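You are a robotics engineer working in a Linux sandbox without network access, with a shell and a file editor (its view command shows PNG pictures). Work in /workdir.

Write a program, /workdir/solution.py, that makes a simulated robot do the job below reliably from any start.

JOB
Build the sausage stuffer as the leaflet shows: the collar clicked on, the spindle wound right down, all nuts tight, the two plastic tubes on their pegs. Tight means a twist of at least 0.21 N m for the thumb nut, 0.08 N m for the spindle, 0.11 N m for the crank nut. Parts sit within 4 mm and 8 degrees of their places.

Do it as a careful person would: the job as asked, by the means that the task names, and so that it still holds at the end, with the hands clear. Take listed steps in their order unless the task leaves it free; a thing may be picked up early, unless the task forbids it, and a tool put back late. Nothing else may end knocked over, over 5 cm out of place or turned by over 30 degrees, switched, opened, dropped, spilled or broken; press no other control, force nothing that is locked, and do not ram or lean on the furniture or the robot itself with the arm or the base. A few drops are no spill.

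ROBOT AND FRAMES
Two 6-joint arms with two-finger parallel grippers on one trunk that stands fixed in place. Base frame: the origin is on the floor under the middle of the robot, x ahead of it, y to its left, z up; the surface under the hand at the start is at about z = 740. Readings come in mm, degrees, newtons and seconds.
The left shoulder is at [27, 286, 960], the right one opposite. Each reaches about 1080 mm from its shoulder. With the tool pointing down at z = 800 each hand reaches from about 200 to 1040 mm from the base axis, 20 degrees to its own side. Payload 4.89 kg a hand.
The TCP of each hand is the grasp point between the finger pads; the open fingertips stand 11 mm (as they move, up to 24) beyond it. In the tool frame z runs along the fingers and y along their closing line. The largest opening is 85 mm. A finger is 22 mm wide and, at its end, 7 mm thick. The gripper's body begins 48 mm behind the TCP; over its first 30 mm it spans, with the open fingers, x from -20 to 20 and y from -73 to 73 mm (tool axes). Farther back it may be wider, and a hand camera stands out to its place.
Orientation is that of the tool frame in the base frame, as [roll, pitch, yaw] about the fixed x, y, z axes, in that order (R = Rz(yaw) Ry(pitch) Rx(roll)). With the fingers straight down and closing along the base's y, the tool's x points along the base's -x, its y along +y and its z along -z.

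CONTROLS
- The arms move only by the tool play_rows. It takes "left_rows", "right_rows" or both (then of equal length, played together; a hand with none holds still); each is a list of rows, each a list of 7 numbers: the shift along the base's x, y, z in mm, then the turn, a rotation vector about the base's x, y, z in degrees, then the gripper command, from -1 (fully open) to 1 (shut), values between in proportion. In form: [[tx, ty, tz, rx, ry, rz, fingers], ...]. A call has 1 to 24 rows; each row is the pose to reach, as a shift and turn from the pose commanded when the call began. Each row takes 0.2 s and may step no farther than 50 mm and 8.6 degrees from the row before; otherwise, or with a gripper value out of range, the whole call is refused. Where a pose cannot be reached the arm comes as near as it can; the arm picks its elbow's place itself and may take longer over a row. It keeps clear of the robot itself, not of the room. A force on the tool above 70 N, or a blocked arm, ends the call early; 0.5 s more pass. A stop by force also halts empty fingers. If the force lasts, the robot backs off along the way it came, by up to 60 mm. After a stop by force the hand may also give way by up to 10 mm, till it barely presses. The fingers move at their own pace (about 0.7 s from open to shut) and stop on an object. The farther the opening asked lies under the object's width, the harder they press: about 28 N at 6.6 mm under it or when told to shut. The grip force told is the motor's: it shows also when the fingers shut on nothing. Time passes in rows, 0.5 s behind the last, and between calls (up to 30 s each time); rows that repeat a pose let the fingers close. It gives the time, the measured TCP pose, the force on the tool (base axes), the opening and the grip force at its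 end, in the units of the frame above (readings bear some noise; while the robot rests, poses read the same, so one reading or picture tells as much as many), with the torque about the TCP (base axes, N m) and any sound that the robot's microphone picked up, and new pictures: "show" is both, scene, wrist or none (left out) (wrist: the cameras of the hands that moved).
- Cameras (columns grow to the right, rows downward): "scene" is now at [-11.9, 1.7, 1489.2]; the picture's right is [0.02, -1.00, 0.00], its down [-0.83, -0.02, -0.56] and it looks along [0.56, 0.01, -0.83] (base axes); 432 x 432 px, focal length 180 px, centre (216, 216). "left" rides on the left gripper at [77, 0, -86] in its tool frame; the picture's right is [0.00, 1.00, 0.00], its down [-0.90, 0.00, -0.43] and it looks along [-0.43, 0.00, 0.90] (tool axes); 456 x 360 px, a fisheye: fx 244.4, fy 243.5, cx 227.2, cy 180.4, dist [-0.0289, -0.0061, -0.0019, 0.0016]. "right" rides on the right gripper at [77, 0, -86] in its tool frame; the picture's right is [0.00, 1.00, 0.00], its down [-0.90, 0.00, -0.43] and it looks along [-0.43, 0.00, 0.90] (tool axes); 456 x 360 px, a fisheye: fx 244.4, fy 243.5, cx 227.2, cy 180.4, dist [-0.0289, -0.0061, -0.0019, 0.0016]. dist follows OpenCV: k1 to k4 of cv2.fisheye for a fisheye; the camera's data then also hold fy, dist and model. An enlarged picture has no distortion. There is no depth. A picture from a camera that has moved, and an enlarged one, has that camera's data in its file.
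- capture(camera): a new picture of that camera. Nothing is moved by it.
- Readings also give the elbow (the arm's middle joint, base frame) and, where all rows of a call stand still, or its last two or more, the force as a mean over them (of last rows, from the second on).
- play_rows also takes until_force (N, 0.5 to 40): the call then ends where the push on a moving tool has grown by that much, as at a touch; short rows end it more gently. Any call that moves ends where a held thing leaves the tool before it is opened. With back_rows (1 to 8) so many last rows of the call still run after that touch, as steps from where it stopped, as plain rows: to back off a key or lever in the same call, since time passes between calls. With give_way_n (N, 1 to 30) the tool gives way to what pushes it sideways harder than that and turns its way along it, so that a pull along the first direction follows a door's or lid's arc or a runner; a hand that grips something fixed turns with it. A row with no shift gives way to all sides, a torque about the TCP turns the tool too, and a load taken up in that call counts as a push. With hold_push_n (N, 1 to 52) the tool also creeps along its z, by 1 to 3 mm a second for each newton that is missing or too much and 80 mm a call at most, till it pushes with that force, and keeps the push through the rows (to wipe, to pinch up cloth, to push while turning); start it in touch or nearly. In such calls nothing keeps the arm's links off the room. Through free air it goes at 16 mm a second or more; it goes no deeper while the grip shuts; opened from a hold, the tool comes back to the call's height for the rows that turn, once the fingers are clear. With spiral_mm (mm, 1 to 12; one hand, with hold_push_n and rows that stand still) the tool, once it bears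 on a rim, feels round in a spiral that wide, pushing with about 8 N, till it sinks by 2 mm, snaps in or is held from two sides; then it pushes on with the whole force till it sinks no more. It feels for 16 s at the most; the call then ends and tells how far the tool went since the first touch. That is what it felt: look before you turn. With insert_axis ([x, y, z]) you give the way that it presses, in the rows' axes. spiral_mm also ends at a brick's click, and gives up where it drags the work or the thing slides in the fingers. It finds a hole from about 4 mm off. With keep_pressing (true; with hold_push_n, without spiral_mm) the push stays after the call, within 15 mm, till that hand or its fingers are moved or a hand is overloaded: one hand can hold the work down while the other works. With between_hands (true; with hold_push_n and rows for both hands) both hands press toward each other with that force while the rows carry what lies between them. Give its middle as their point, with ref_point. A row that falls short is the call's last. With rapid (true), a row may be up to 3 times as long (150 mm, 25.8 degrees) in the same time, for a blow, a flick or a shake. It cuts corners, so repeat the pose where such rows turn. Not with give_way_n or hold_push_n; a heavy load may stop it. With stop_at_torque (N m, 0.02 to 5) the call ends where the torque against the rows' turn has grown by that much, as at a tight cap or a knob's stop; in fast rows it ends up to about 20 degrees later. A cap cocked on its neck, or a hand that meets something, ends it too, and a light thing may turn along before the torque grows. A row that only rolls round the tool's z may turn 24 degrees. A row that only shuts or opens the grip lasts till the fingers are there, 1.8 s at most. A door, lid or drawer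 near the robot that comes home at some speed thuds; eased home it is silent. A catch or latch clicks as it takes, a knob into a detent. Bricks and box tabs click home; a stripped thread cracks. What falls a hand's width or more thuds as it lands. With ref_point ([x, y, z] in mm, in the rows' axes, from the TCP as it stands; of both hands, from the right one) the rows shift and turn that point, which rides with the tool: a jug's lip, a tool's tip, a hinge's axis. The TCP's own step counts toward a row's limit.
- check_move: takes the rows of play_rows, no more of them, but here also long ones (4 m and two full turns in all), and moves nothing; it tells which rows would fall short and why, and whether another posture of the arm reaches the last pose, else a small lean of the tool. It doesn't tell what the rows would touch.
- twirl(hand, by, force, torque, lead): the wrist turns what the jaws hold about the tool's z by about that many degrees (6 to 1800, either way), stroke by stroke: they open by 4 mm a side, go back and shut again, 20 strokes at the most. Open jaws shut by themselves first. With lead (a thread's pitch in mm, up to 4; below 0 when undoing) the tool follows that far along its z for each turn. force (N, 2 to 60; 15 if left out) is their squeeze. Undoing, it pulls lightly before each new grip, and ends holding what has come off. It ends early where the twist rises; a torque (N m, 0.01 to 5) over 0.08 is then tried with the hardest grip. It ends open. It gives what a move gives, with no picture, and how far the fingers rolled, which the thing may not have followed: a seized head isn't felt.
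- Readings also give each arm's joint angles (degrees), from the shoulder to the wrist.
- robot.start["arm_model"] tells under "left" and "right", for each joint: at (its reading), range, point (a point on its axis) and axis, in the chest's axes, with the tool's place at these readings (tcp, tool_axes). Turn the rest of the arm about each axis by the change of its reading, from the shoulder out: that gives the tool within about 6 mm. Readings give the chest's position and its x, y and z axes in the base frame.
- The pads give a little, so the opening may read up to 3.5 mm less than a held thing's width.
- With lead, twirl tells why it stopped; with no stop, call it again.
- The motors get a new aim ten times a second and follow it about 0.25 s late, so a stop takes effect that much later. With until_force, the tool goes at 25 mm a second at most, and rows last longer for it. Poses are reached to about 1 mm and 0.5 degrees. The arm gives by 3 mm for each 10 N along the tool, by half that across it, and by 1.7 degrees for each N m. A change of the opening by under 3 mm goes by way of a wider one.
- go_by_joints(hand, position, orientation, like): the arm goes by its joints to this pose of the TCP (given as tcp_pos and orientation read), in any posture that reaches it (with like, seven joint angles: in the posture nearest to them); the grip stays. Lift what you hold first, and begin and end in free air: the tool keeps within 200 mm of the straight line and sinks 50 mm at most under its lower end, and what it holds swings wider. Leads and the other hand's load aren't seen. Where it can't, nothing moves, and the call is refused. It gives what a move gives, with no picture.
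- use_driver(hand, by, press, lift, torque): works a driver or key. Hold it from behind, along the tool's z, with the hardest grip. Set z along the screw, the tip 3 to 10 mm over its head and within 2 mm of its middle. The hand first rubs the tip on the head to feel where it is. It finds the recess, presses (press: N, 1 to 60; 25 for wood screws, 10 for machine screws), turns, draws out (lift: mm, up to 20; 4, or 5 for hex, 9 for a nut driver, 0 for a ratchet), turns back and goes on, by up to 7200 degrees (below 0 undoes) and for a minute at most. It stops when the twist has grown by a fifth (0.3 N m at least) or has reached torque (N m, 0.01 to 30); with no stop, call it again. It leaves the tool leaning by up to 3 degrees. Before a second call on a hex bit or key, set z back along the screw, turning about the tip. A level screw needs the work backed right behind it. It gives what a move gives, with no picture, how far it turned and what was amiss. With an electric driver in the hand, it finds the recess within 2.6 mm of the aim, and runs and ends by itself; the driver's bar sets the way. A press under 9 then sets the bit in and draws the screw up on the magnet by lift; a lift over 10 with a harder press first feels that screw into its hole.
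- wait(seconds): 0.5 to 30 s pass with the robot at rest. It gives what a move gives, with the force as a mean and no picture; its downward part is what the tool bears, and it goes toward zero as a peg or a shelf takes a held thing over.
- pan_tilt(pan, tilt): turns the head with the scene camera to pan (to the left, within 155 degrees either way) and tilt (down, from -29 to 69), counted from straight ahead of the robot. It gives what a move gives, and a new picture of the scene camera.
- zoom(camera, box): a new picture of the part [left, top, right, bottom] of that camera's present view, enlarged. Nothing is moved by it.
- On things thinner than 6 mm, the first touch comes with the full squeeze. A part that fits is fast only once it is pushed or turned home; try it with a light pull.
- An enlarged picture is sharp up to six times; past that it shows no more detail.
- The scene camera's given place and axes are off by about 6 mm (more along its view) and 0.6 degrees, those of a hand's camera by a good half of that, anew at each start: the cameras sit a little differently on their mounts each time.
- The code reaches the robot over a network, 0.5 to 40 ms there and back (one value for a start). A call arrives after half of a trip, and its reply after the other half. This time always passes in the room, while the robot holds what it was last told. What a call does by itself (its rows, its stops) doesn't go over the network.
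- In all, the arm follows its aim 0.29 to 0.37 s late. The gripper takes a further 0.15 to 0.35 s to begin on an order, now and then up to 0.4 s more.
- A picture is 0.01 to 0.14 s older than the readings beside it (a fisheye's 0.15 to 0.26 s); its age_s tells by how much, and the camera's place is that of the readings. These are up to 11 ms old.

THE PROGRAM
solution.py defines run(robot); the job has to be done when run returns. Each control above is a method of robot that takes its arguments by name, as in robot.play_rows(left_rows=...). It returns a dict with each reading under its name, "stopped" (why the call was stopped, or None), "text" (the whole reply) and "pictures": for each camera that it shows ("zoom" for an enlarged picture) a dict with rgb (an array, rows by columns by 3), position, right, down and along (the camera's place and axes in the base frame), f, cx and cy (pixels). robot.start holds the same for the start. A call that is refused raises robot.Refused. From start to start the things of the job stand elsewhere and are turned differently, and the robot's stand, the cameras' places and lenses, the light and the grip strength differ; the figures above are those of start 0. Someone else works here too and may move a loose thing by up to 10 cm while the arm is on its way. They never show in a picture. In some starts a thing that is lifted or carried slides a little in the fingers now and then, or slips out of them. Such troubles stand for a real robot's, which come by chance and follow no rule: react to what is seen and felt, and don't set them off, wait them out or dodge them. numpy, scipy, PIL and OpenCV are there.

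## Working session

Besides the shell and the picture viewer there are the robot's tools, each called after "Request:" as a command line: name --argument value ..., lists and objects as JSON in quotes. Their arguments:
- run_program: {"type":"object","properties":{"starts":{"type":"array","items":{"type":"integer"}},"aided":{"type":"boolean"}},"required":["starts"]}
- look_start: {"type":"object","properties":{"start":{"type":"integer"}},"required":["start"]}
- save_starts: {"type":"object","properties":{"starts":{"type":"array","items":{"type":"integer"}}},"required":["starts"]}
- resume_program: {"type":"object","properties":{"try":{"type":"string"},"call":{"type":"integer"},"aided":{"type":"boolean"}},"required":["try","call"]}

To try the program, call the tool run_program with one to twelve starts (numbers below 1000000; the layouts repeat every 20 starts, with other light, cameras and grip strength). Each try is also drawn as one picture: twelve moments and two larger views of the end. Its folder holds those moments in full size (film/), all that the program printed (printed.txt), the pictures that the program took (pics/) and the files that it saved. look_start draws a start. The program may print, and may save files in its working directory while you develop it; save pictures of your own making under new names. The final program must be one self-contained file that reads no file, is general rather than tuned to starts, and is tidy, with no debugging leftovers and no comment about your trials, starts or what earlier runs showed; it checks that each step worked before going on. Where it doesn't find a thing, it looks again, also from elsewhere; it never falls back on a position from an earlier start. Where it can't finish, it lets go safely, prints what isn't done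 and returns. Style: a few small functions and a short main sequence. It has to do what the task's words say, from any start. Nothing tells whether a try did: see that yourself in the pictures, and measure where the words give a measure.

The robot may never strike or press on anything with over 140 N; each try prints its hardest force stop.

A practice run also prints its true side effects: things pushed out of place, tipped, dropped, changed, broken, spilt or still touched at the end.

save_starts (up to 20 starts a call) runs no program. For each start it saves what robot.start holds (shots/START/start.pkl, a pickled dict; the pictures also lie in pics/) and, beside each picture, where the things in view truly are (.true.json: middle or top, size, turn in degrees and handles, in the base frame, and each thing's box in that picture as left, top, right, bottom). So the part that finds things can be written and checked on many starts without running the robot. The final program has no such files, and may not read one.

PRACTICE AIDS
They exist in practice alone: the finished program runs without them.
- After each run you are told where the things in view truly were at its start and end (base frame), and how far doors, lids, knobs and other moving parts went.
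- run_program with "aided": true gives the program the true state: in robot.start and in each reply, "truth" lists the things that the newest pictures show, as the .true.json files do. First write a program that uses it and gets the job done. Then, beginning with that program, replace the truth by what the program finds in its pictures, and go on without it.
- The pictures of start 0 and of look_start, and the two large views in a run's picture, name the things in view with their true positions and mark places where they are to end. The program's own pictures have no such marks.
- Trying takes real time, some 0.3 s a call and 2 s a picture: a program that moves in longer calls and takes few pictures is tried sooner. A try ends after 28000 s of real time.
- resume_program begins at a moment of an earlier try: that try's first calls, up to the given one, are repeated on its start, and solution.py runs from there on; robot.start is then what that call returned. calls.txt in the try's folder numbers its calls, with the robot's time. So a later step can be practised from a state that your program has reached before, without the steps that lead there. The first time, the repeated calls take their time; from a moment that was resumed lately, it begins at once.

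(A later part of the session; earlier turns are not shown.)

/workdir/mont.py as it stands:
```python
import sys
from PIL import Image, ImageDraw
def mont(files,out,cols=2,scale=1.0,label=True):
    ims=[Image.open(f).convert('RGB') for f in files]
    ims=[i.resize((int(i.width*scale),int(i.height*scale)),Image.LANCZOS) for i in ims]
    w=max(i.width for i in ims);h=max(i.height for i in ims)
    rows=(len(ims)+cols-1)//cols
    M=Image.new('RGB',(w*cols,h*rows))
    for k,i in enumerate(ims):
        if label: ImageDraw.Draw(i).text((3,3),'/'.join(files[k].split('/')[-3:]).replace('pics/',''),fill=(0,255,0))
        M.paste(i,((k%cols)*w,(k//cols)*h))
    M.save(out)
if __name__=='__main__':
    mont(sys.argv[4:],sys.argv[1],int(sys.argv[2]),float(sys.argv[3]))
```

View /workdir/v/a.png

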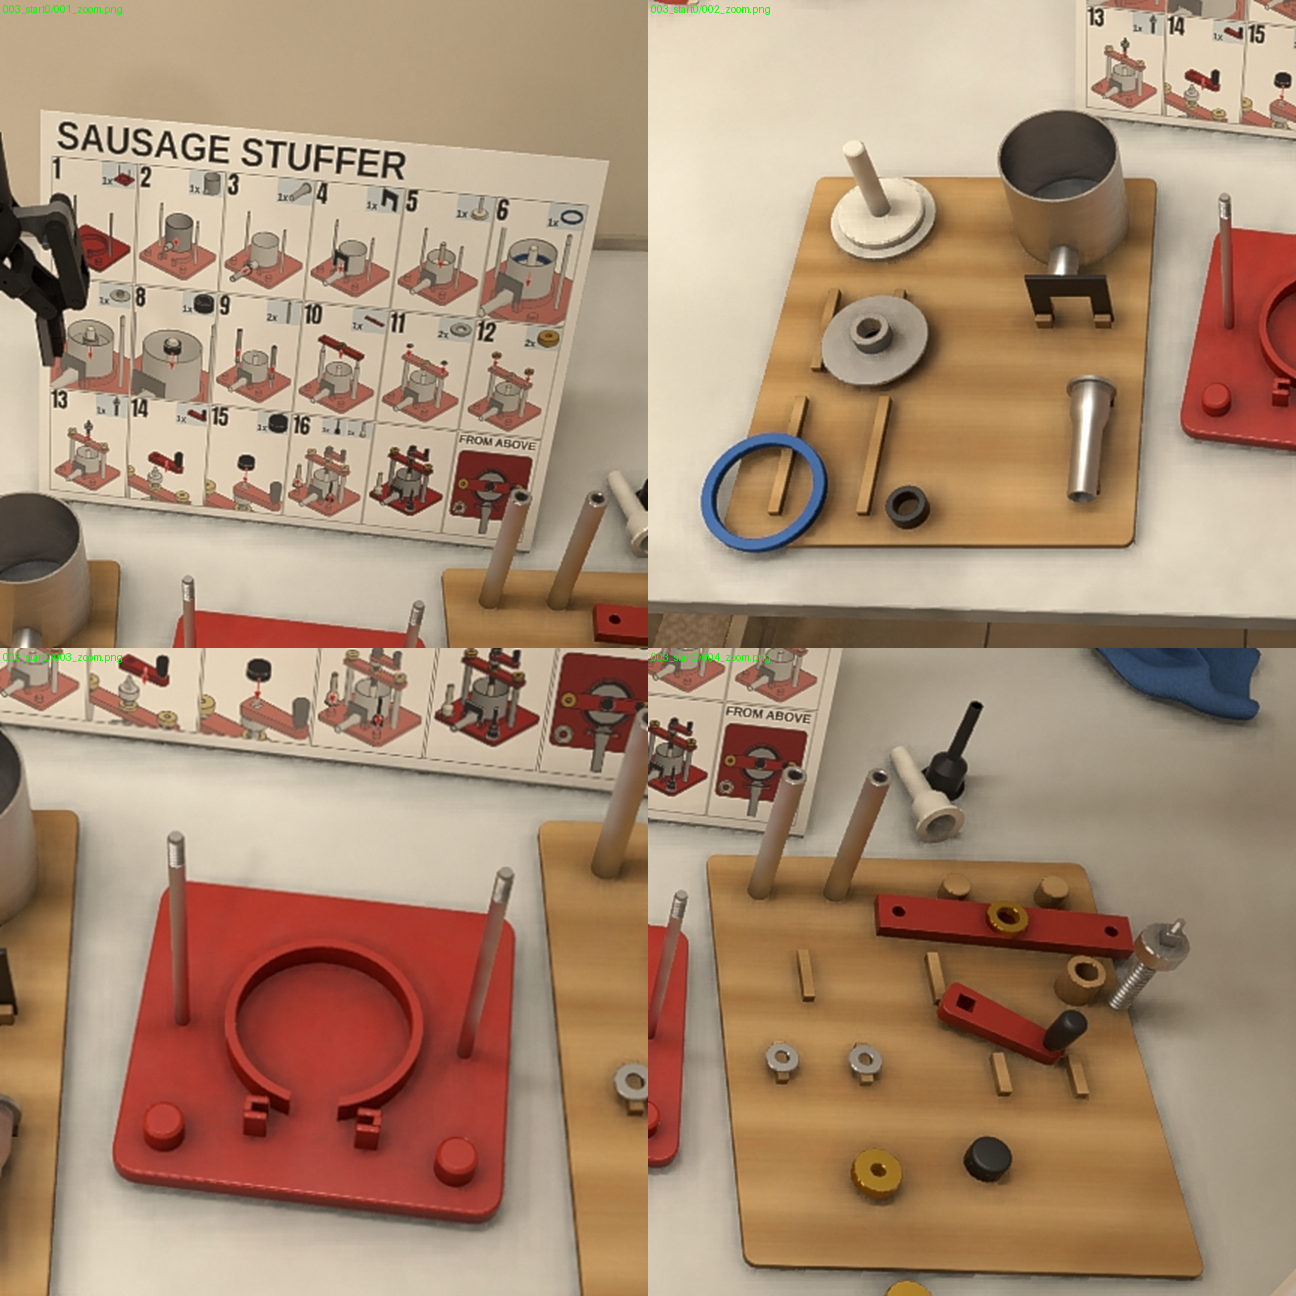

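```bash
cd /workdir; cat > solution.py <<'EOF'
import numpy as np
from scipy.spatial.transform import Rotation as Rot
def pose(r,h): return np.array(r[h+'_tcp_pos']), Rot.from_euler('xyz',r[h+'_orientation'],degrees=True)
def go(robot,r,h,p,R,g=-1):
    p0,R0=pose(r,h)
    d=np.array(p)-p0; w=(R*R0.inv()).as_rotvec(degrees=True)
    n=int(max(np.linalg.norm(d)/45,np.linalg.norm(w)/8))+1
    rows=[list(d*k/n)+list(w*k/n)+[g] for k in range(1,n+1)]
    return robot.play_rows(**{h+'_rows':rows})
def proj(pic,P):
    d=np.array(P)-pic['position']; x,y,z=d@pic['right'],d@pic['down'],d@pic['along']
    th=np.arctan2(np.hypot(x,y),z);k=pic['dist'];t=th*(1+k[0]*th**2+k[1]*th**4+k[2]*th**6+k[3]*th**8)/np.hypot(x,y)
    return pic['cx']+pic['f']*t*x,pic['cy']+pic['fy']*t*y
def run(robot):
    r=robot.start
    D=Rot.from_euler('xyz',[180,0,180],degrees=True)
    r=go(robot,r,'left',[535,166,1100],D)
    r=go(robot,r,'left',[560,-60,1050],Rot.from_euler('y',-20,degrees=True)*D)
    print(r['text'])
    r=robot.capture(camera='left')
    print(r.keys())
    for box in ([100,80,230,210],[230,80,360,210],[100,160,230,290],[230,160,360,290]):
        z=robot.zoom(camera='left',box=box)
        print(z['text'],{k:v for k,v in z['pictures']['zoom'].items() if k!='rgb'})
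EOF
```

```text
(no output)
```

Request:
run_program --starts '[0]'

```text
start 0: the program ran to its end; ended at 3 s after 7 calls; force stops 0; side effects: none; picture: runs/004_start0/film.png
truly, at the start (base frame, mm): stuffer base middle [439.0, -39.0, 825.0], turned -96.0 degrees; stuffer barrel middle [532.0, 164.0, 790.0], turned -88.0 degrees; steel tube middle [343.0, 129.0, 766.0], turned -88.0 degrees; locking fork middle [453.0, 152.0, 777.0], turned -88.0 degrees; piston middle [541.0, 314.0, 794.0], turned -88.0 degrees; piston seal middle [302.0, 346.0, 757.0], turned -139.0 degrees; seal plate middle [425.0, 296.0, 765.0], turned -78.0 degrees; stuffer bridge middle [530.0, -369.0, 757.0], turned -95.0 degrees; spacer middle [560.0, -200.0, 810.0], turned -90.0 degrees; washer middle [415.0, -200.0, 757.0], turned -90.0 degrees; white tube middle [661.0, -332.0, 752.0], turned -100.0 degrees; spacer middle [560.0, -255.0, 810.0], turned -90.0 degrees; washer middle [415.0, -255.0, 757.0], turned -90.0 degrees; black tube middle [676.0, -355.0, 782.0], turned 170.0 degrees; crank middle [443.0, -352.0, 775.0], turned -117.0 degrees; stem collar middle [294.0, 246.0, 755.0], turned -55.0 degrees
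truly, at the end (base frame, mm): stuffer base middle [439.0, -39.0, 825.0], turned -96.0 degrees; stuffer barrel middle [532.0, 164.0, 790.0], turned -88.0 degrees; steel tube middle [343.0, 129.0, 766.0], turned -88.0 degrees; locking fork middle [453.0, 152.0, 777.0], turned -88.0 degrees; piston middle [541.0, 314.0, 794.0], turned -88.0 degrees; piston seal middle [302.0, 346.0, 757.0], turned -139.0 degrees; seal plate middle [425.0, 296.0, 765.0], turned -78.0 degrees; stuffer bridge middle [530.0, -369.0, 757.0], turned -95.0 degrees; spacer middle [560.0, -200.0, 810.0], turned -90.0 degrees; washer middle [415.0, -200.0, 757.0], turned -90.0 degrees; white tube middle [661.0, -332.0, 752.0], turned -100.0 degrees; spacer middle [560.0, -255.0, 810.0], turned -90.0 degrees; washer middle [415.0, -255.0, 757.0], turned -90.0 degrees; black tube middle [676.0, -355.0, 782.0], turned 170.0 degrees; crank middle [443.0, -352.0, 775.0], turned -117.0 degrees; stem collar middle [294.0, 246.0, 755.0], turned -55.0 degrees
t: 3.0
left_tcp_pos: [561.3, -58.1, 1049.7]
left_orientation: [179.9, 20.0, -180.0]
left_wrist_force: [-0.1, 0.7, 1.0]
left_torque: [-0.02, 0.0, -0.02]
left_opening: 85.2
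left_grip_force: 0.0
left_joint angles: [36.6, 20.5, 0.0, 85.6, 122.3, 101.9, 35.0]
left_elbow: [176.1, 324.4, 1358.1]
right_tcp_pos: [632.8, -358.1, 1084.1]
right_orientation: [-179.8, 0.1, -179.9]
right_wrist_force: [0.8, -0.6, 0.4]
right_torque: [0.0, -0.02, 0.0]
right_opening: 85.1
right_grip_force: 0.2
right_joint angles: [-7.2, 9.7, 0.0, 88.0, 97.9, 90.2, -7.3]
right_elbow: [132.3, -424.6, 1380.8]
left joints allow a turn about the tool's z of: [210.0, -140.0]
chest position: [-0.1, 0.2, 960.1]
chest axes: [[1.0, -0.0001, 0.0], [0.0001, 1.0, 0.0], [0.0, 0.0, 1.0]]
head pan, tilt: [1.3, 56.2]
dict_keys(['stopped', 'text', 'taken', 'pictures'])
2.93 times; it has an f, cx and cy of its own {'position': array([ 460.1,  -59.8, 1103.2]), 'right': array([-0.0014,  1.    ,  0.0024]), 'down': array([ 7.007e-01, -7.000e-04,  7.134e-01]), 'along': array([ 0.7134,  0.0028, -0.7007]), 'f': 714.9, 'cx': 447.2, 'cy': 356.3, 'age_s': 0.236}
2.87 times; it has an f, cx and cy of its own {'position': array([ 460. ,  -59.6, 1103.2]), 'right': array([-0.0013,  1.    ,  0.0019]), 'down': array([ 7.005e-01, -4.000e-04,  7.137e-01]), 'along': array([ 0.7137,  0.0023, -0.7005]), 'f': 701.6, 'cx': -8.3, 'cy': 355.6, 'age_s': 0.229}
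2.88 times; it has an f, cx and cy of its own {'position': array([ 460. ,  -59.5, 1103.3]), 'right': array([-0.0012,  1.    ,  0.0014]), 'down': array([ 7.002e-01, -2.000e-04,  7.139e-01]), 'along': array([ 0.7139,  0.0019, -0.7002]), 'f': 703.4, 'cx': 446.9, 'cy': 67.3, 'age_s': 0.246}
2.82 times; it has an f, cx and cy of its own {'position': array([ 459.9,  -59.4, 1103.3]), 'right': array([-0.0011,  1.    ,  0.0011]), 'down': array([0.7001, 0.    , 0.7141]), 'along': array([ 0.7141,  0.0016, -0.7001]), 'f': 690.0, 'cx': -8.1, 'cy': 68.3, 'age_s': 0.229}
```

```bash
cd /workdir; ls runs/004_start0/pics; python3 mont.py v/a.png 3 1 runs/004_start0/pics/00[1-9]_*.png
```

```text
000_left.json
000_left.png
000_right.json
000_right.png
000_scene.json
000_scene.png
003_left.json
003_left.png
004_zoom.json
004_zoom.png
005_zoom.json
005_zoom.png
006_zoom.json
006_zoom.png
007_zoom.json
007_zoom.png
```

View /workdir/v/a.png

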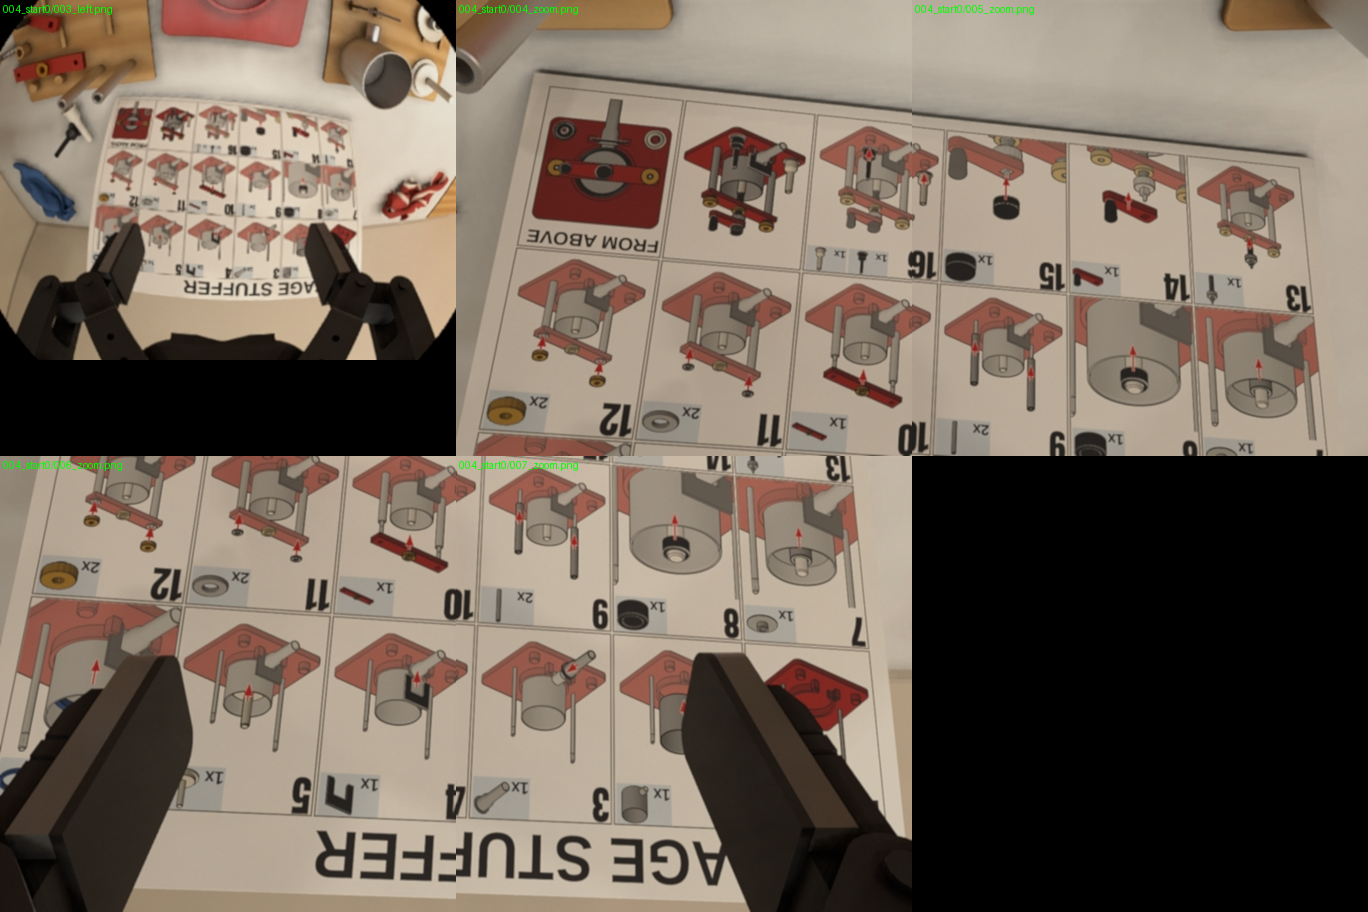

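```bash
cd /workdir; python3 - <<'EOF'
s=open('solution.py').read()
i=s.index("    for box in")
s=s[:i]+'''    robot.wait(seconds=1)
    xs=[130,172,216,260,298,335]
    for y in (125,170):
      for x in xs:
        z=robot.zoom(camera='left',box=[x-28-(8 if y>150 and x<200 else 0),y-28+(x-130)*.07+(10 if y>150 else 0),x+28-(8 if y>150 and x<200 else 0),y+28+(x-130)*.07+(10 if y>150 else 0)])
    r=robot.wait(seconds=.5)
    r=go(robot,r,'left',[620,-60,1080],Rot.from_euler('y',-35,degrees=True)*D)
    robot.wait(seconds=1)
    robot.capture(camera='left')
    for x in (90,145,200,255,310,365):
        z=robot.zoom(camera='left',box=[x-33,135,x+33,201])
'''
open('solution.py','w').write(s)
EOF
```

```text
(no output)
```

Request:
run_program --starts '[0]'

```text
start 0: the program ran to its end; ended at 9 s after 26 calls; force stops 0; side effects: none; picture: runs/005_start0/film.png
truly, at the start (base frame, mm): stuffer base middle [439.0, -39.0, 825.0], turned -96.0 degrees; stuffer barrel middle [532.0, 164.0, 790.0], turned -88.0 degrees; steel tube middle [343.0, 129.0, 766.0], turned -88.0 degrees; locking fork middle [453.0, 152.0, 777.0], turned -88.0 degrees; piston middle [541.0, 314.0, 794.0], turned -88.0 degrees; piston seal middle [302.0, 346.0, 757.0], turned -139.0 degrees; seal plate middle [425.0, 296.0, 765.0], turned -78.0 degrees; stuffer bridge middle [530.0, -369.0, 757.0], turned -95.0 degrees; spacer middle [560.0, -200.0, 810.0], turned -90.0 degrees; washer middle [415.0, -200.0, 757.0], turned -90.0 degrees; white tube middle [661.0, -332.0, 752.0], turned -100.0 degrees; spacer middle [560.0, -255.0, 810.0], turned -90.0 degrees; washer middle [415.0, -255.0, 757.0], turned -90.0 degrees; black tube middle [676.0, -355.0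, 782.0], turned 170.0 degrees; crank middle [443.0, -352.0, 775.0], turned -117.0 degrees; stem collar middle [294.0, 246.0, 755.0], turned -55.0 degrees
truly, at the end (base frame, mm): stuffer base middle [439.0, -39.0, 825.0], turned -96.0 degrees; stuffer barrel middle [532.0, 164.0, 790.0], turned -88.0 degrees; steel tube middle [343.0, 129.0, 766.0], turned -88.0 degrees; locking fork middle [453.0, 152.0, 777.0], turned -88.0 degrees; piston middle [541.0, 314.0, 794.0], turned -88.0 degrees; piston seal middle [302.0, 346.0, 757.0], turned -139.0 degrees; seal plate middle [425.0, 296.0, 765.0], turned -78.0 degrees; stuffer bridge middle [530.0, -369.0, 757.0], turned -95.0 degrees; spacer middle [560.0, -200.0, 810.0], turned -90.0 degrees; washer middle [415.0, -200.0, 757.0], turned -90.0 degrees; white tube middle [661.0, -332.0, 752.0], turned -100.0 degrees; spacer middle [560.0, -255.0, 810.0], turned -90.0 degrees; washer middle [415.0, -255.0, 757.0], turned -90.0 degrees; black tube middle [676.0, -355.0, 782.0], turned 170.0 degrees; crank middle [443.0, -352.0, 775.0], turned -117.0 degrees; stem collar middle [294.0, 246.0, 755.0], turned -55.0 degrees
t: 3.0
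left_tcp_pos: [560.8, -58.1, 1049.5]
left_orientation: [179.9, 19.6, -180.0]
left_wrist_force: [-0.2, 0.7, 1.0]
left_torque: [-0.02, -0.01, -0.02]
left_opening: 85.2
left_grip_force: 0.0
left_joint angles: [36.6, 20.5, 0.0, 85.4, 121.9, 101.6, 35.0]
left_elbow: [177.1, 324.4, 1358.1]
right_tcp_pos: [632.7, -358.2, 1084.1]
right_orientation: [-179.8, 0.1, -179.9]
right_wrist_force: [0.7, -0.6, 0.5]
right_torque: [0.0, -0.03, 0.0]
right_opening: 85.1
right_grip_force: 0.2
right_joint angles: [-7.2, 9.7, 0.0, 88.0, 97.9, 90.2, -7.3]
right_elbow: [132.3, -424.6, 1380.8]
left joints allow a turn about the tool's z of: [210.0, -140.0]
chest position: [-0.2, 0.2, 960.1]
chest axes: [[1.0, -0.0001, 0.0001], [0.0001, 1.0, 0.0], [-0.0001, 0.0, 1.0]]
head pan, tilt: [1.3, 56.2]
dict_keys(['stopped', 'text', 'taken', 'pictures'])
```

```bash
cd /workdir; python3 - <<'EOF'
from PIL import Image
import glob
f=sorted(glob.glob('runs/005_start0/pics/*zoom.png'))
print(len(f))
ims=[Image.open(x).rotate(180).resize((400,400),Image.LANCZOS) for x in f]
order=ims[12:18][::-1]+ims[6:12][::-1]+ims[0:6][::-1]
for part,sl in enumerate((order[:9],order[9:])):
    M=Image.new('RGB',(1200,1200))
    for k,i in enumerate(sl): M.paste(i,((k%3)*400,(k//3)*400))
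    M.save(f'v/leaf{part}.png')
EOF
```

```text
18
```

View /workdir/v/leaf0.png

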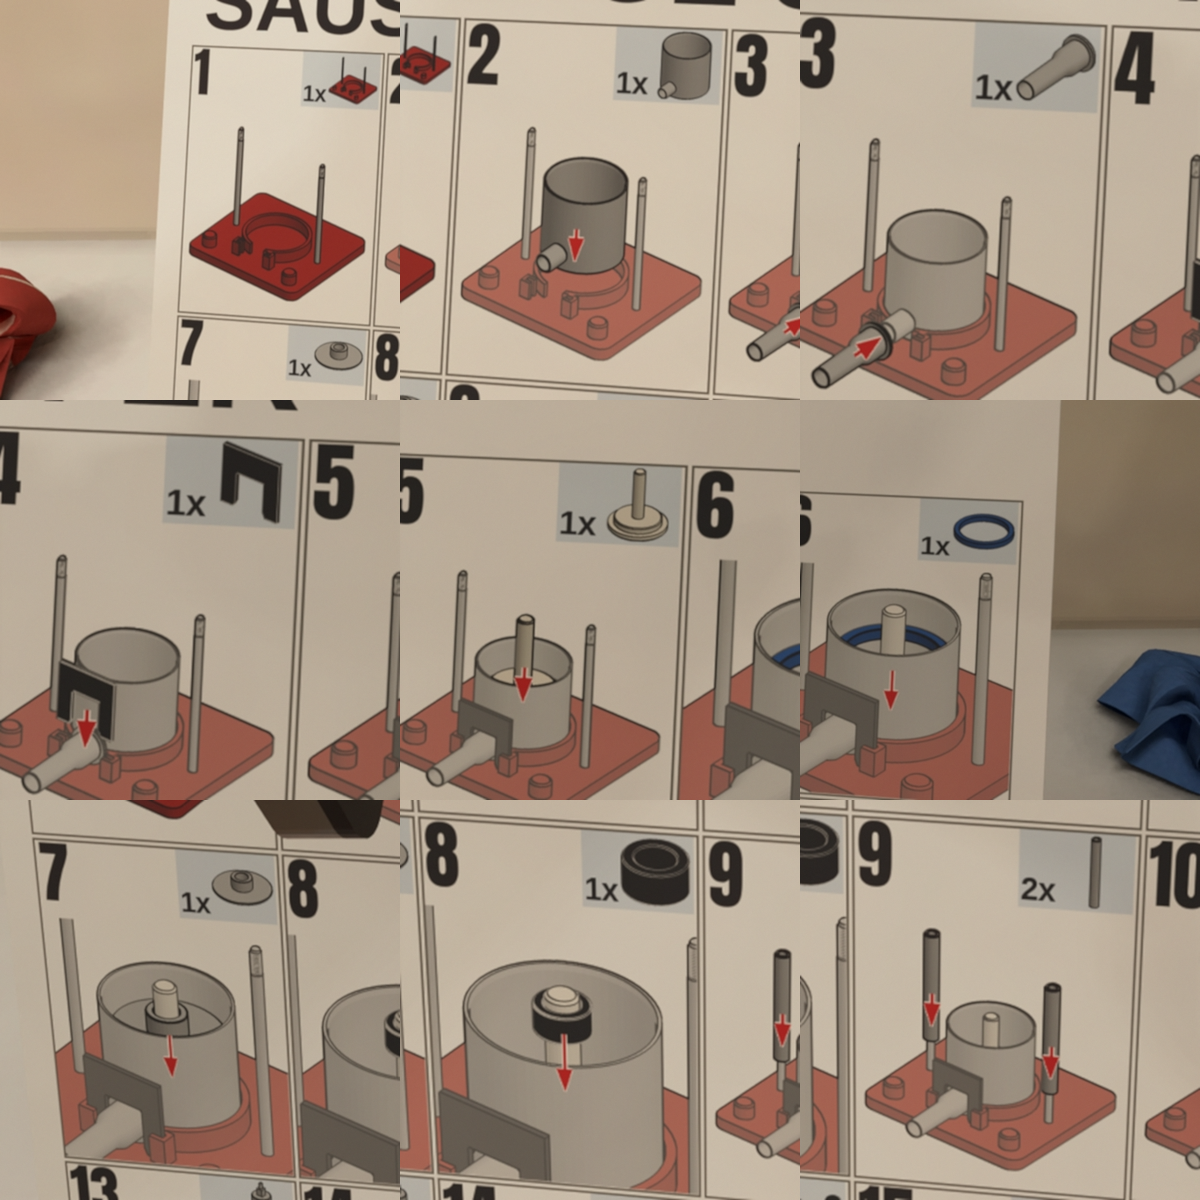

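View /workdir/v/leaf1.png

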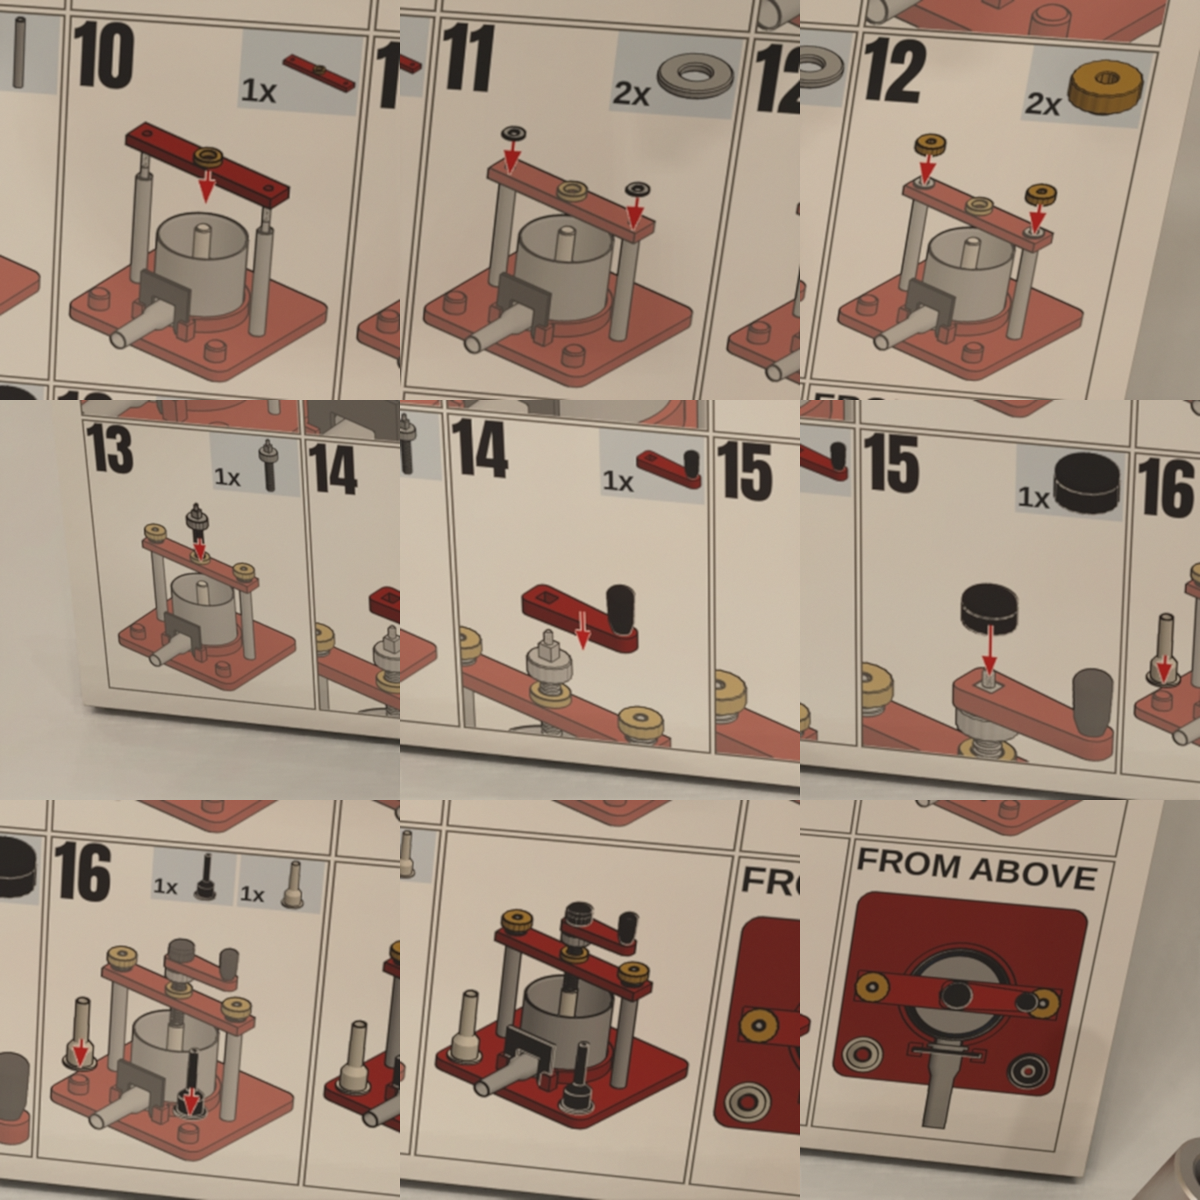

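```bash
cd /workdir; python3 - <<'EOF'
import json,glob,collections
T=collections.defaultdict(list)
for s in range(20):
    d={}
    for c in ('scene','left','right'):
        for t in json.load(open(f'/workdir/shots/{s}/pics/000_{c}.true.json'))['things']:
            d[(t['name'],tuple(t['centre']))]=t
    for k,t in sorted(d.items()):
        T[t['name']].append(f"{s}:({t['centre'][0]:.0f},{t['centre'][1]:.0f},{t['centre'][2]:.0f} y{t['yaw']:.0f} t{t['tilt']})")
for k,v in T.items(): print(k,' '.join(v)); print()
EOF
cat > solution.py <<'EOF'
import numpy as np
def proj(pic,P):
    d=np.array(P)-pic['position']; x,y,z=d@pic['right'],d@pic['down'],d@pic['along']
    return pic['cx']+pic['f']*x/z,pic['cy']+pic['f']*y/z
def run(robot):
    b=[t for t in robot.start['truth'] if t['name']=='stuffer base'][0]['centre']
    pic=robot.start['pictures']['scene']
    for dy in (270,-310):
        u,v=proj(pic,[b[0]-10,b[1]+dy,760])
        robot.zoom(camera='scene',box=[u-55,v-55,u+55,v+55])
EOF
```

```text
black tube 0:(676,-355,782 y170 t0) 1:(729,-495,790 y-13 t0) 2:(644,-420,790 y-46 t0) 3:(702,-672,782 y54 t0) 4:(643,-498,790 y39 t0) 5:(602,-507,782 y-1 t0) 6:(633,-475,790 y-10 t0) 7:(690,-350,790 y73 t0) 8:(654,-476,782 y-2 t0) 9:(724,-495,751 y39 t98) 10:(673,-556,751 y-4 t98) 11:(861,-599,751 y104 t98) 12:(629,-465,790 y10 t0) 13:(511,-510,751 y-172 t98) 14:(703,-613,782 y76 t0) 15:(660,-510,790 y-90 t0) 16:(554,-562,782 y-40 t0) 17:(489,-478,782 y-36 t0) 18:(762,-609,751 y22 t98) 19:(560,-460,790 y-90 t0)

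crank 0:(443,-352,775 y-117 t6) 1:(837,-529,763 y100 t0) 2:(547,-468,765 y-9 t19) 3:(538,-356,771 y-84 t0) 4:(381,-117,763 y15 t0) 5:(763,-435,763 y88 t0) 6:(445,-431,779 y69 t0) 7:(754,-305,763 y83 t0) 8:(305,-371,768 y68 t11) 9:(759,-342,763 y109 t0) 10:(478,-477,771 y170 t0) 11:(524,-488,771 y97 t0) 12:(729,-515,763 y-55 t0) 13:(673,-415,763 y68 t0) 14:(517,-592,759 y10 t90) 15:(392,-309,771 y179 t0) 16:(422,-522,763 y158 t0) 17:(344,-341,771 y-86 t0) 18:(601,-399,760 y-20 t89) 19:(621,-352,763 y-107 t0)

locking fork 0:(453,152,777 y-88 t0) 1:(644,52,777 y-87 t0) 2:(505,160,777 y-90 t0) 3:(636,15,777 y-95 t0) 4:(505,57,777 y-90 t0) 5:(608,160,777 y-89 t0) 6:(501,110,777 y-89 t0) 7:(555,210,777 y-90 t0) 8:(503,224,777 y-91 t0) 9:(548,165,777 y-88 t0) 10:(555,110,777 y-90 t0) 11:(645,12,777 y-93 t0) 12:(542,109,777 y-93 t0) 13:(481,149,777 y-93 t0) 14:(555,10,777 y-90 t0) 15:(555,60,777 y-90 t0) 16:(504,119,777 y-90 t0) 17:(505,210,777 y-90 t0) 18:(639,58,777 y-91 t0) 19:(455,110,777 y-90 t0)

piston 0:(541,314,794 y-88 t0) 1:(728,216,794 y-87 t0) 2:(597,320,794 y-90 t0) 3:(741,167,794 y-95 t0) 4:(597,217,794 y-90 t0) 5:(698,321,794 y-89 t0) 6:(592,271,794 y-89 t0) 7:(647,370,794 y-90 t0) 8:(597,383,794 y-91 t0) 9:(633,329,794 y-88 t0) 10:(647,270,794 y-90 t0) 11:(745,167,794 y-93 t0) 12:(641,265,794 y-93 t0) 13:(583,303,794 y-93 t0) 14:(647,170,794 y-90 t0) 15:(647,220,794 y-90 t0) 16:(595,279,794 y-90 t0) 17:(597,370,794 y-90 t0) 18:(734,216,794 y-91 t0) 19:(547,270,794 y-90 t0)

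piston seal 0:(302,346,757 y-139 t7) 1:(512,227,760 y85 t11) 2:(323,316,755 y103 t15) 3:(511,-161,744 y-107 t0) 4:(357,146,757 y-171 t6) 5:(441,308,758 y60 t11) 6:(329,324,753 y90 t12) 7:(397,429,753 y-137 t13) 8:(355,367,756 y-170 t8) 9:(404,415,749 y128 t6) 10:(391,355,749 y-154 t7) 11:(477,166,754 y103 t14) 12:(372,285,755 y-66 t15) 13:(332,343,755 y33 t9) 14:(373,228,753 y-50 t12) 15:(379,202,754 y-120 t13) 16:(346,363,750 y-84 t7) 17:(323,382,754 y31 t13) 18:(491,244,756 y16 t7) 19:(294,-8,744 y-65 t0)

seal plate 0:(425,296,765 y-78 t0) 1:(624,211,765 y-87 t0) 2:(493,320,765 y-90 t0) 3:(637,175,765 y-95 t0) 4:(493,217,765 y-90 t0) 5:(566,357,764 y-169 t13) 6:(474,364,754 y102 t7) 7:(543,370,765 y-90 t0) 8:(493,384,765 y-91 t0) 9:(523,341,764 y8 t11) 10:(543,270,765 y-90 t0) 11:(615,268,754 y-96 t7) 12:(527,281,765 y-58 t0) 13:(466,403,754 y38 t7) 14:(502,200,765 y-10 t0) 15:(463,317,753 y96 t7) 16:(491,279,765 y-90 t0) 17:(493,370,765 y-90 t0) 18:(628,296,755 y-12 t9) 19:(302,189,757 y-77 t0)

spacer 0:(560,-255,810 y-90 t0) 0:(560,-200,810 y-90 t0) 1:(760,-355,810 y-90 t0) 1:(760,-300,810 y-90 t0) 2:(610,-255,810 y-90 t0) 2:(610,-200,810 y-90 t0) 3:(760,-405,810 y-90 t0) 3:(760,-350,810 y-90 t0) 4:(610,-355,810 y-90 t0) 4:(610,-300,810 y-90 t0) 5:(710,-255,810 y-90 t0) 5:(710,-200,810 y-90 t0) 6:(610,-305,810 y-90 t0) 6:(610,-250,810 y-90 t0) 7:(660,-205,810 y-90 t0) 7:(660,-150,810 y-90 t0) 8:(610,-205,810 y-90 t0) 8:(610,-150,810 y-90 t0) 9:(660,-255,810 y-90 t0) 9:(660,-200,810 y-90 t0) 10:(660,-305,810 y-90 t0) 10:(660,-250,810 y-90 t0) 11:(760,-405,810 y-90 t0) 11:(760,-350,810 y-90 t0) 12:(660,-305,810 y-90 t0) 12:(660,-250,810 y-90 t0) 13:(610,-255,810 y-90 t0) 13:(610,-200,810 y-90 t0) 14:(660,-405,810 y-90 t0) 14:(660,-350,810 y-90 t0) 15:(660,-355,810 y-90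 t0) 15:(660,-300,810 y-90 t0) 16:(610,-305,810 y-90 t0) 16:(610,-250,810 y-90 t0) 17:(610,-205,810 y-90 t0) 17:(610,-150,810 y-90 t0) 18:(749,-298,810 y-89 t0) 18:(750,-353,810 y-89 t0) 19:(560,-305,810 y-90 t0) 19:(560,-250,810 y-90 t0)

steel tube 0:(343,129,766 y-88 t89) 1:(535,26,766 y-87 t89) 2:(394,140,766 y-90 t89) 3:(524,4,766 y-95 t89) 4:(395,37,766 y-90 t89) 5:(497,139,766 y-89 t89) 6:(391,89,766 y-89 t89) 7:(444,190,766 y-90 t89) 8:(392,206,766 y-91 t89) 9:(438,141,766 y-88 t89) 10:(444,90,766 y-90 t89) 11:(533,-3,766 y-93 t89) 12:(430,94,766 y-93 t89) 13:(370,136,766 y-93 t89) 14:(444,-10,766 y-90 t89) 15:(444,40,766 y-90 t89) 16:(393,99,766 y-90 t89) 17:(394,190,766 y-90 t89) 18:(528,40,766 y-91 t89) 19:(344,90,766 y-90 t89)

stem collar 0:(294,246,755 y-55 t0) 1:(476,86,755 y-15 t0) 2:(483,247,755 y-49 t0) 3:(583,61,755 y88 t0) 4:(296,35,747 y83 t0) 5:(401,209,747 y-162 t0) 6:(323,219,755 y-97 t0) 7:(364,291,751 y-129 t22) 8:(474,286,755 y76 t0) 9:(391,238,755 y-75 t0) 10:(346,147,747 y-173 t0) 11:(576,69,755 y141 t0) 12:(401,196,755 y-82 t0) 13:(421,199,755 y-45 t0) 14:(523,58,755 y28 t0) 15:(426,91,755 y116 t0) 16:(376,269,755 y-98 t0) 17:(364,287,755 y63 t0) 18:(510,145,755 y63 t0) 19:(463,202,755 y22 t0)

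stuffer barrel 0:(532,164,790 y-88 t0) 1:(722,66,790 y-87 t0) 2:(584,170,790 y-90 t0) 3:(716,19,790 y-95 t0) 4:(584,67,790 y-90 t0) 5:(686,171,790 y-89 t0) 6:(580,121,790 y-89 t0) 7:(634,220,790 y-90 t0) 8:(340,12,782 y-44 t0) 9:(626,179,790 y-88 t0) 10:(634,120,790 y-90 t0) 11:(724,18,790 y-93 t0) 12:(621,115,790 y-93 t0) 13:(561,154,790 y-93 t0) 14:(634,20,790 y-90 t0) 15:(634,70,790 y-90 t0) 16:(582,129,790 y-90 t0) 17:(584,220,790 y-90 t0) 18:(718,67,790 y-91 t0) 19:(534,120,790 y-90 t0)

stuffer base 0:(439,-39,825 y-96 t0) 1:(664,-137,825 y-87 t0) 2:(501,-27,825 y-89 t0) 3:(680,-180,825 y-90 t0) 4:(530,-130,825 y-90 t0) 5:(592,-26,825 y-90 t0) 6:(506,-63,825 y-89 t0) 7:(580,20,825 y-90 t0) 8:(530,20,825 y-90 t0) 9:(560,-17,825 y-94 t0) 10:(554,-96,825 y-92 t0) 11:(640,-184,825 y-83 t0) 12:(483,-76,825 y84 t0) 13:(500,-34,825 y-90 t0) 14:(566,-163,825 y-92 t0) 15:(568,-139,825 y-91 t0) 16:(515,-66,825 y-85 t0) 17:(522,31,825 y-88 t0) 18:(670,-137,825 y-89 t0) 19:(463,-79,825 y-90 t0)

stuffer bridge 0:(530,-369,757 y-95 t0) 1:(685,-370,765 y-90 t0) 2:(535,-270,765 y-90 t0) 3:(685,-420,765 y-90 t0) 4:(431,-351,757 y-91 t0) 5:(591,-298,765 y45 t0) 6:(535,-320,765 y-90 t0) 7:(655,-416,749 y-179 t0) 8:(539,-187,765 y-103 t0) 9:(584,-232,765 y95 t0) 10:(585,-320,765 y-90 t0) 11:(711,-442,764 y-89 t25) 12:(597,-294,765 y93 t0) 13:(535,-270,765 y-90 t0) 14:(564,-378,765 y120 t0) 15:(516,-584,749 y7 t0) 16:(696,-452,749 y-111 t0) 17:(535,-196,765 y97 t0) 18:(676,-369,765 y-89 t0) 19:(528,-549,749 y-22 t0)

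washer 0:(415,-255,757 y-90 t0) 0:(415,-200,757 y-90 t0) 1:(615,-355,757 y-90 t0) 1:(615,-300,757 y-90 t0) 2:(465,-255,757 y-90 t0) 2:(465,-200,757 y-90 t0) 3:(615,-405,757 y-90 t0) 3:(615,-350,757 y-90 t0) 4:(465,-355,757 y-90 t0) 4:(465,-300,757 y-90 t0) 5:(565,-255,757 y-90 t0) 5:(565,-200,757 y-90 t0) 6:(465,-305,757 y-90 t0) 6:(465,-250,757 y-90 t0) 7:(515,-205,757 y-90 t0) 7:(515,-150,757 y-90 t0) 8:(465,-205,757 y-90 t0) 8:(465,-150,757 y-90 t0) 9:(515,-255,757 y-90 t0) 9:(515,-200,757 y-90 t0) 10:(515,-305,757 y-90 t0) 10:(515,-250,757 y-90 t0) 11:(615,-405,757 y-90 t0) 11:(615,-350,757 y-90 t0) 12:(515,-305,757 y-90 t0) 12:(515,-250,757 y-90 t0) 13:(465,-255,757 y-90 t0) 13:(465,-200,757 y-90 t0) 14:(515,-405,757 y-90 t0) 14:(515,-350,757 y-90 t0) 15:(515,-355,757 y-90 t0) 15:(515,-300,757 y-90 t0) 16:(465,-305,757 y-90 t0) 16:(465,-250,757 y-90 t0) 17:(465,-205,757 y-90 t0) 17:(465,-150,757 y-90 t0) 18:(604,-301,757 y-89 t0) 18:(605,-356,757 y-89 t0) 19:(415,-305,757 y-90 t0) 19:(415,-250,757 y-90 t0)

white tube 0:(661,-332,752 y-100 t97) 1:(761,-410,790 y40 t0) 2:(582,-392,790 y9 t0) 3:(792,-490,790 y-94 t0) 4:(610,-440,790 y-90 t0) 5:(710,-340,790 y-90 t0) 6:(564,-459,790 y128 t0) 7:(602,-288,790 y139 t0) 8:(610,-290,790 y-90 t0) 9:(628,-412,790 y-164 t0) 10:(672,-359,790 y-139 t0) 11:(760,-490,790 y-90 t0) 12:(767,-387,752 y98 t97) 13:(601,-314,790 y-171 t0) 14:(670,-527,790 y-104 t0) 15:(668,-413,790 y-155 t0) 16:(593,-368,790 y21 t0) 17:(635,-327,790 y-46 t0) 18:(753,-403,790 y-164 t0) 19:(560,-390,790 y-90 t0)
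```

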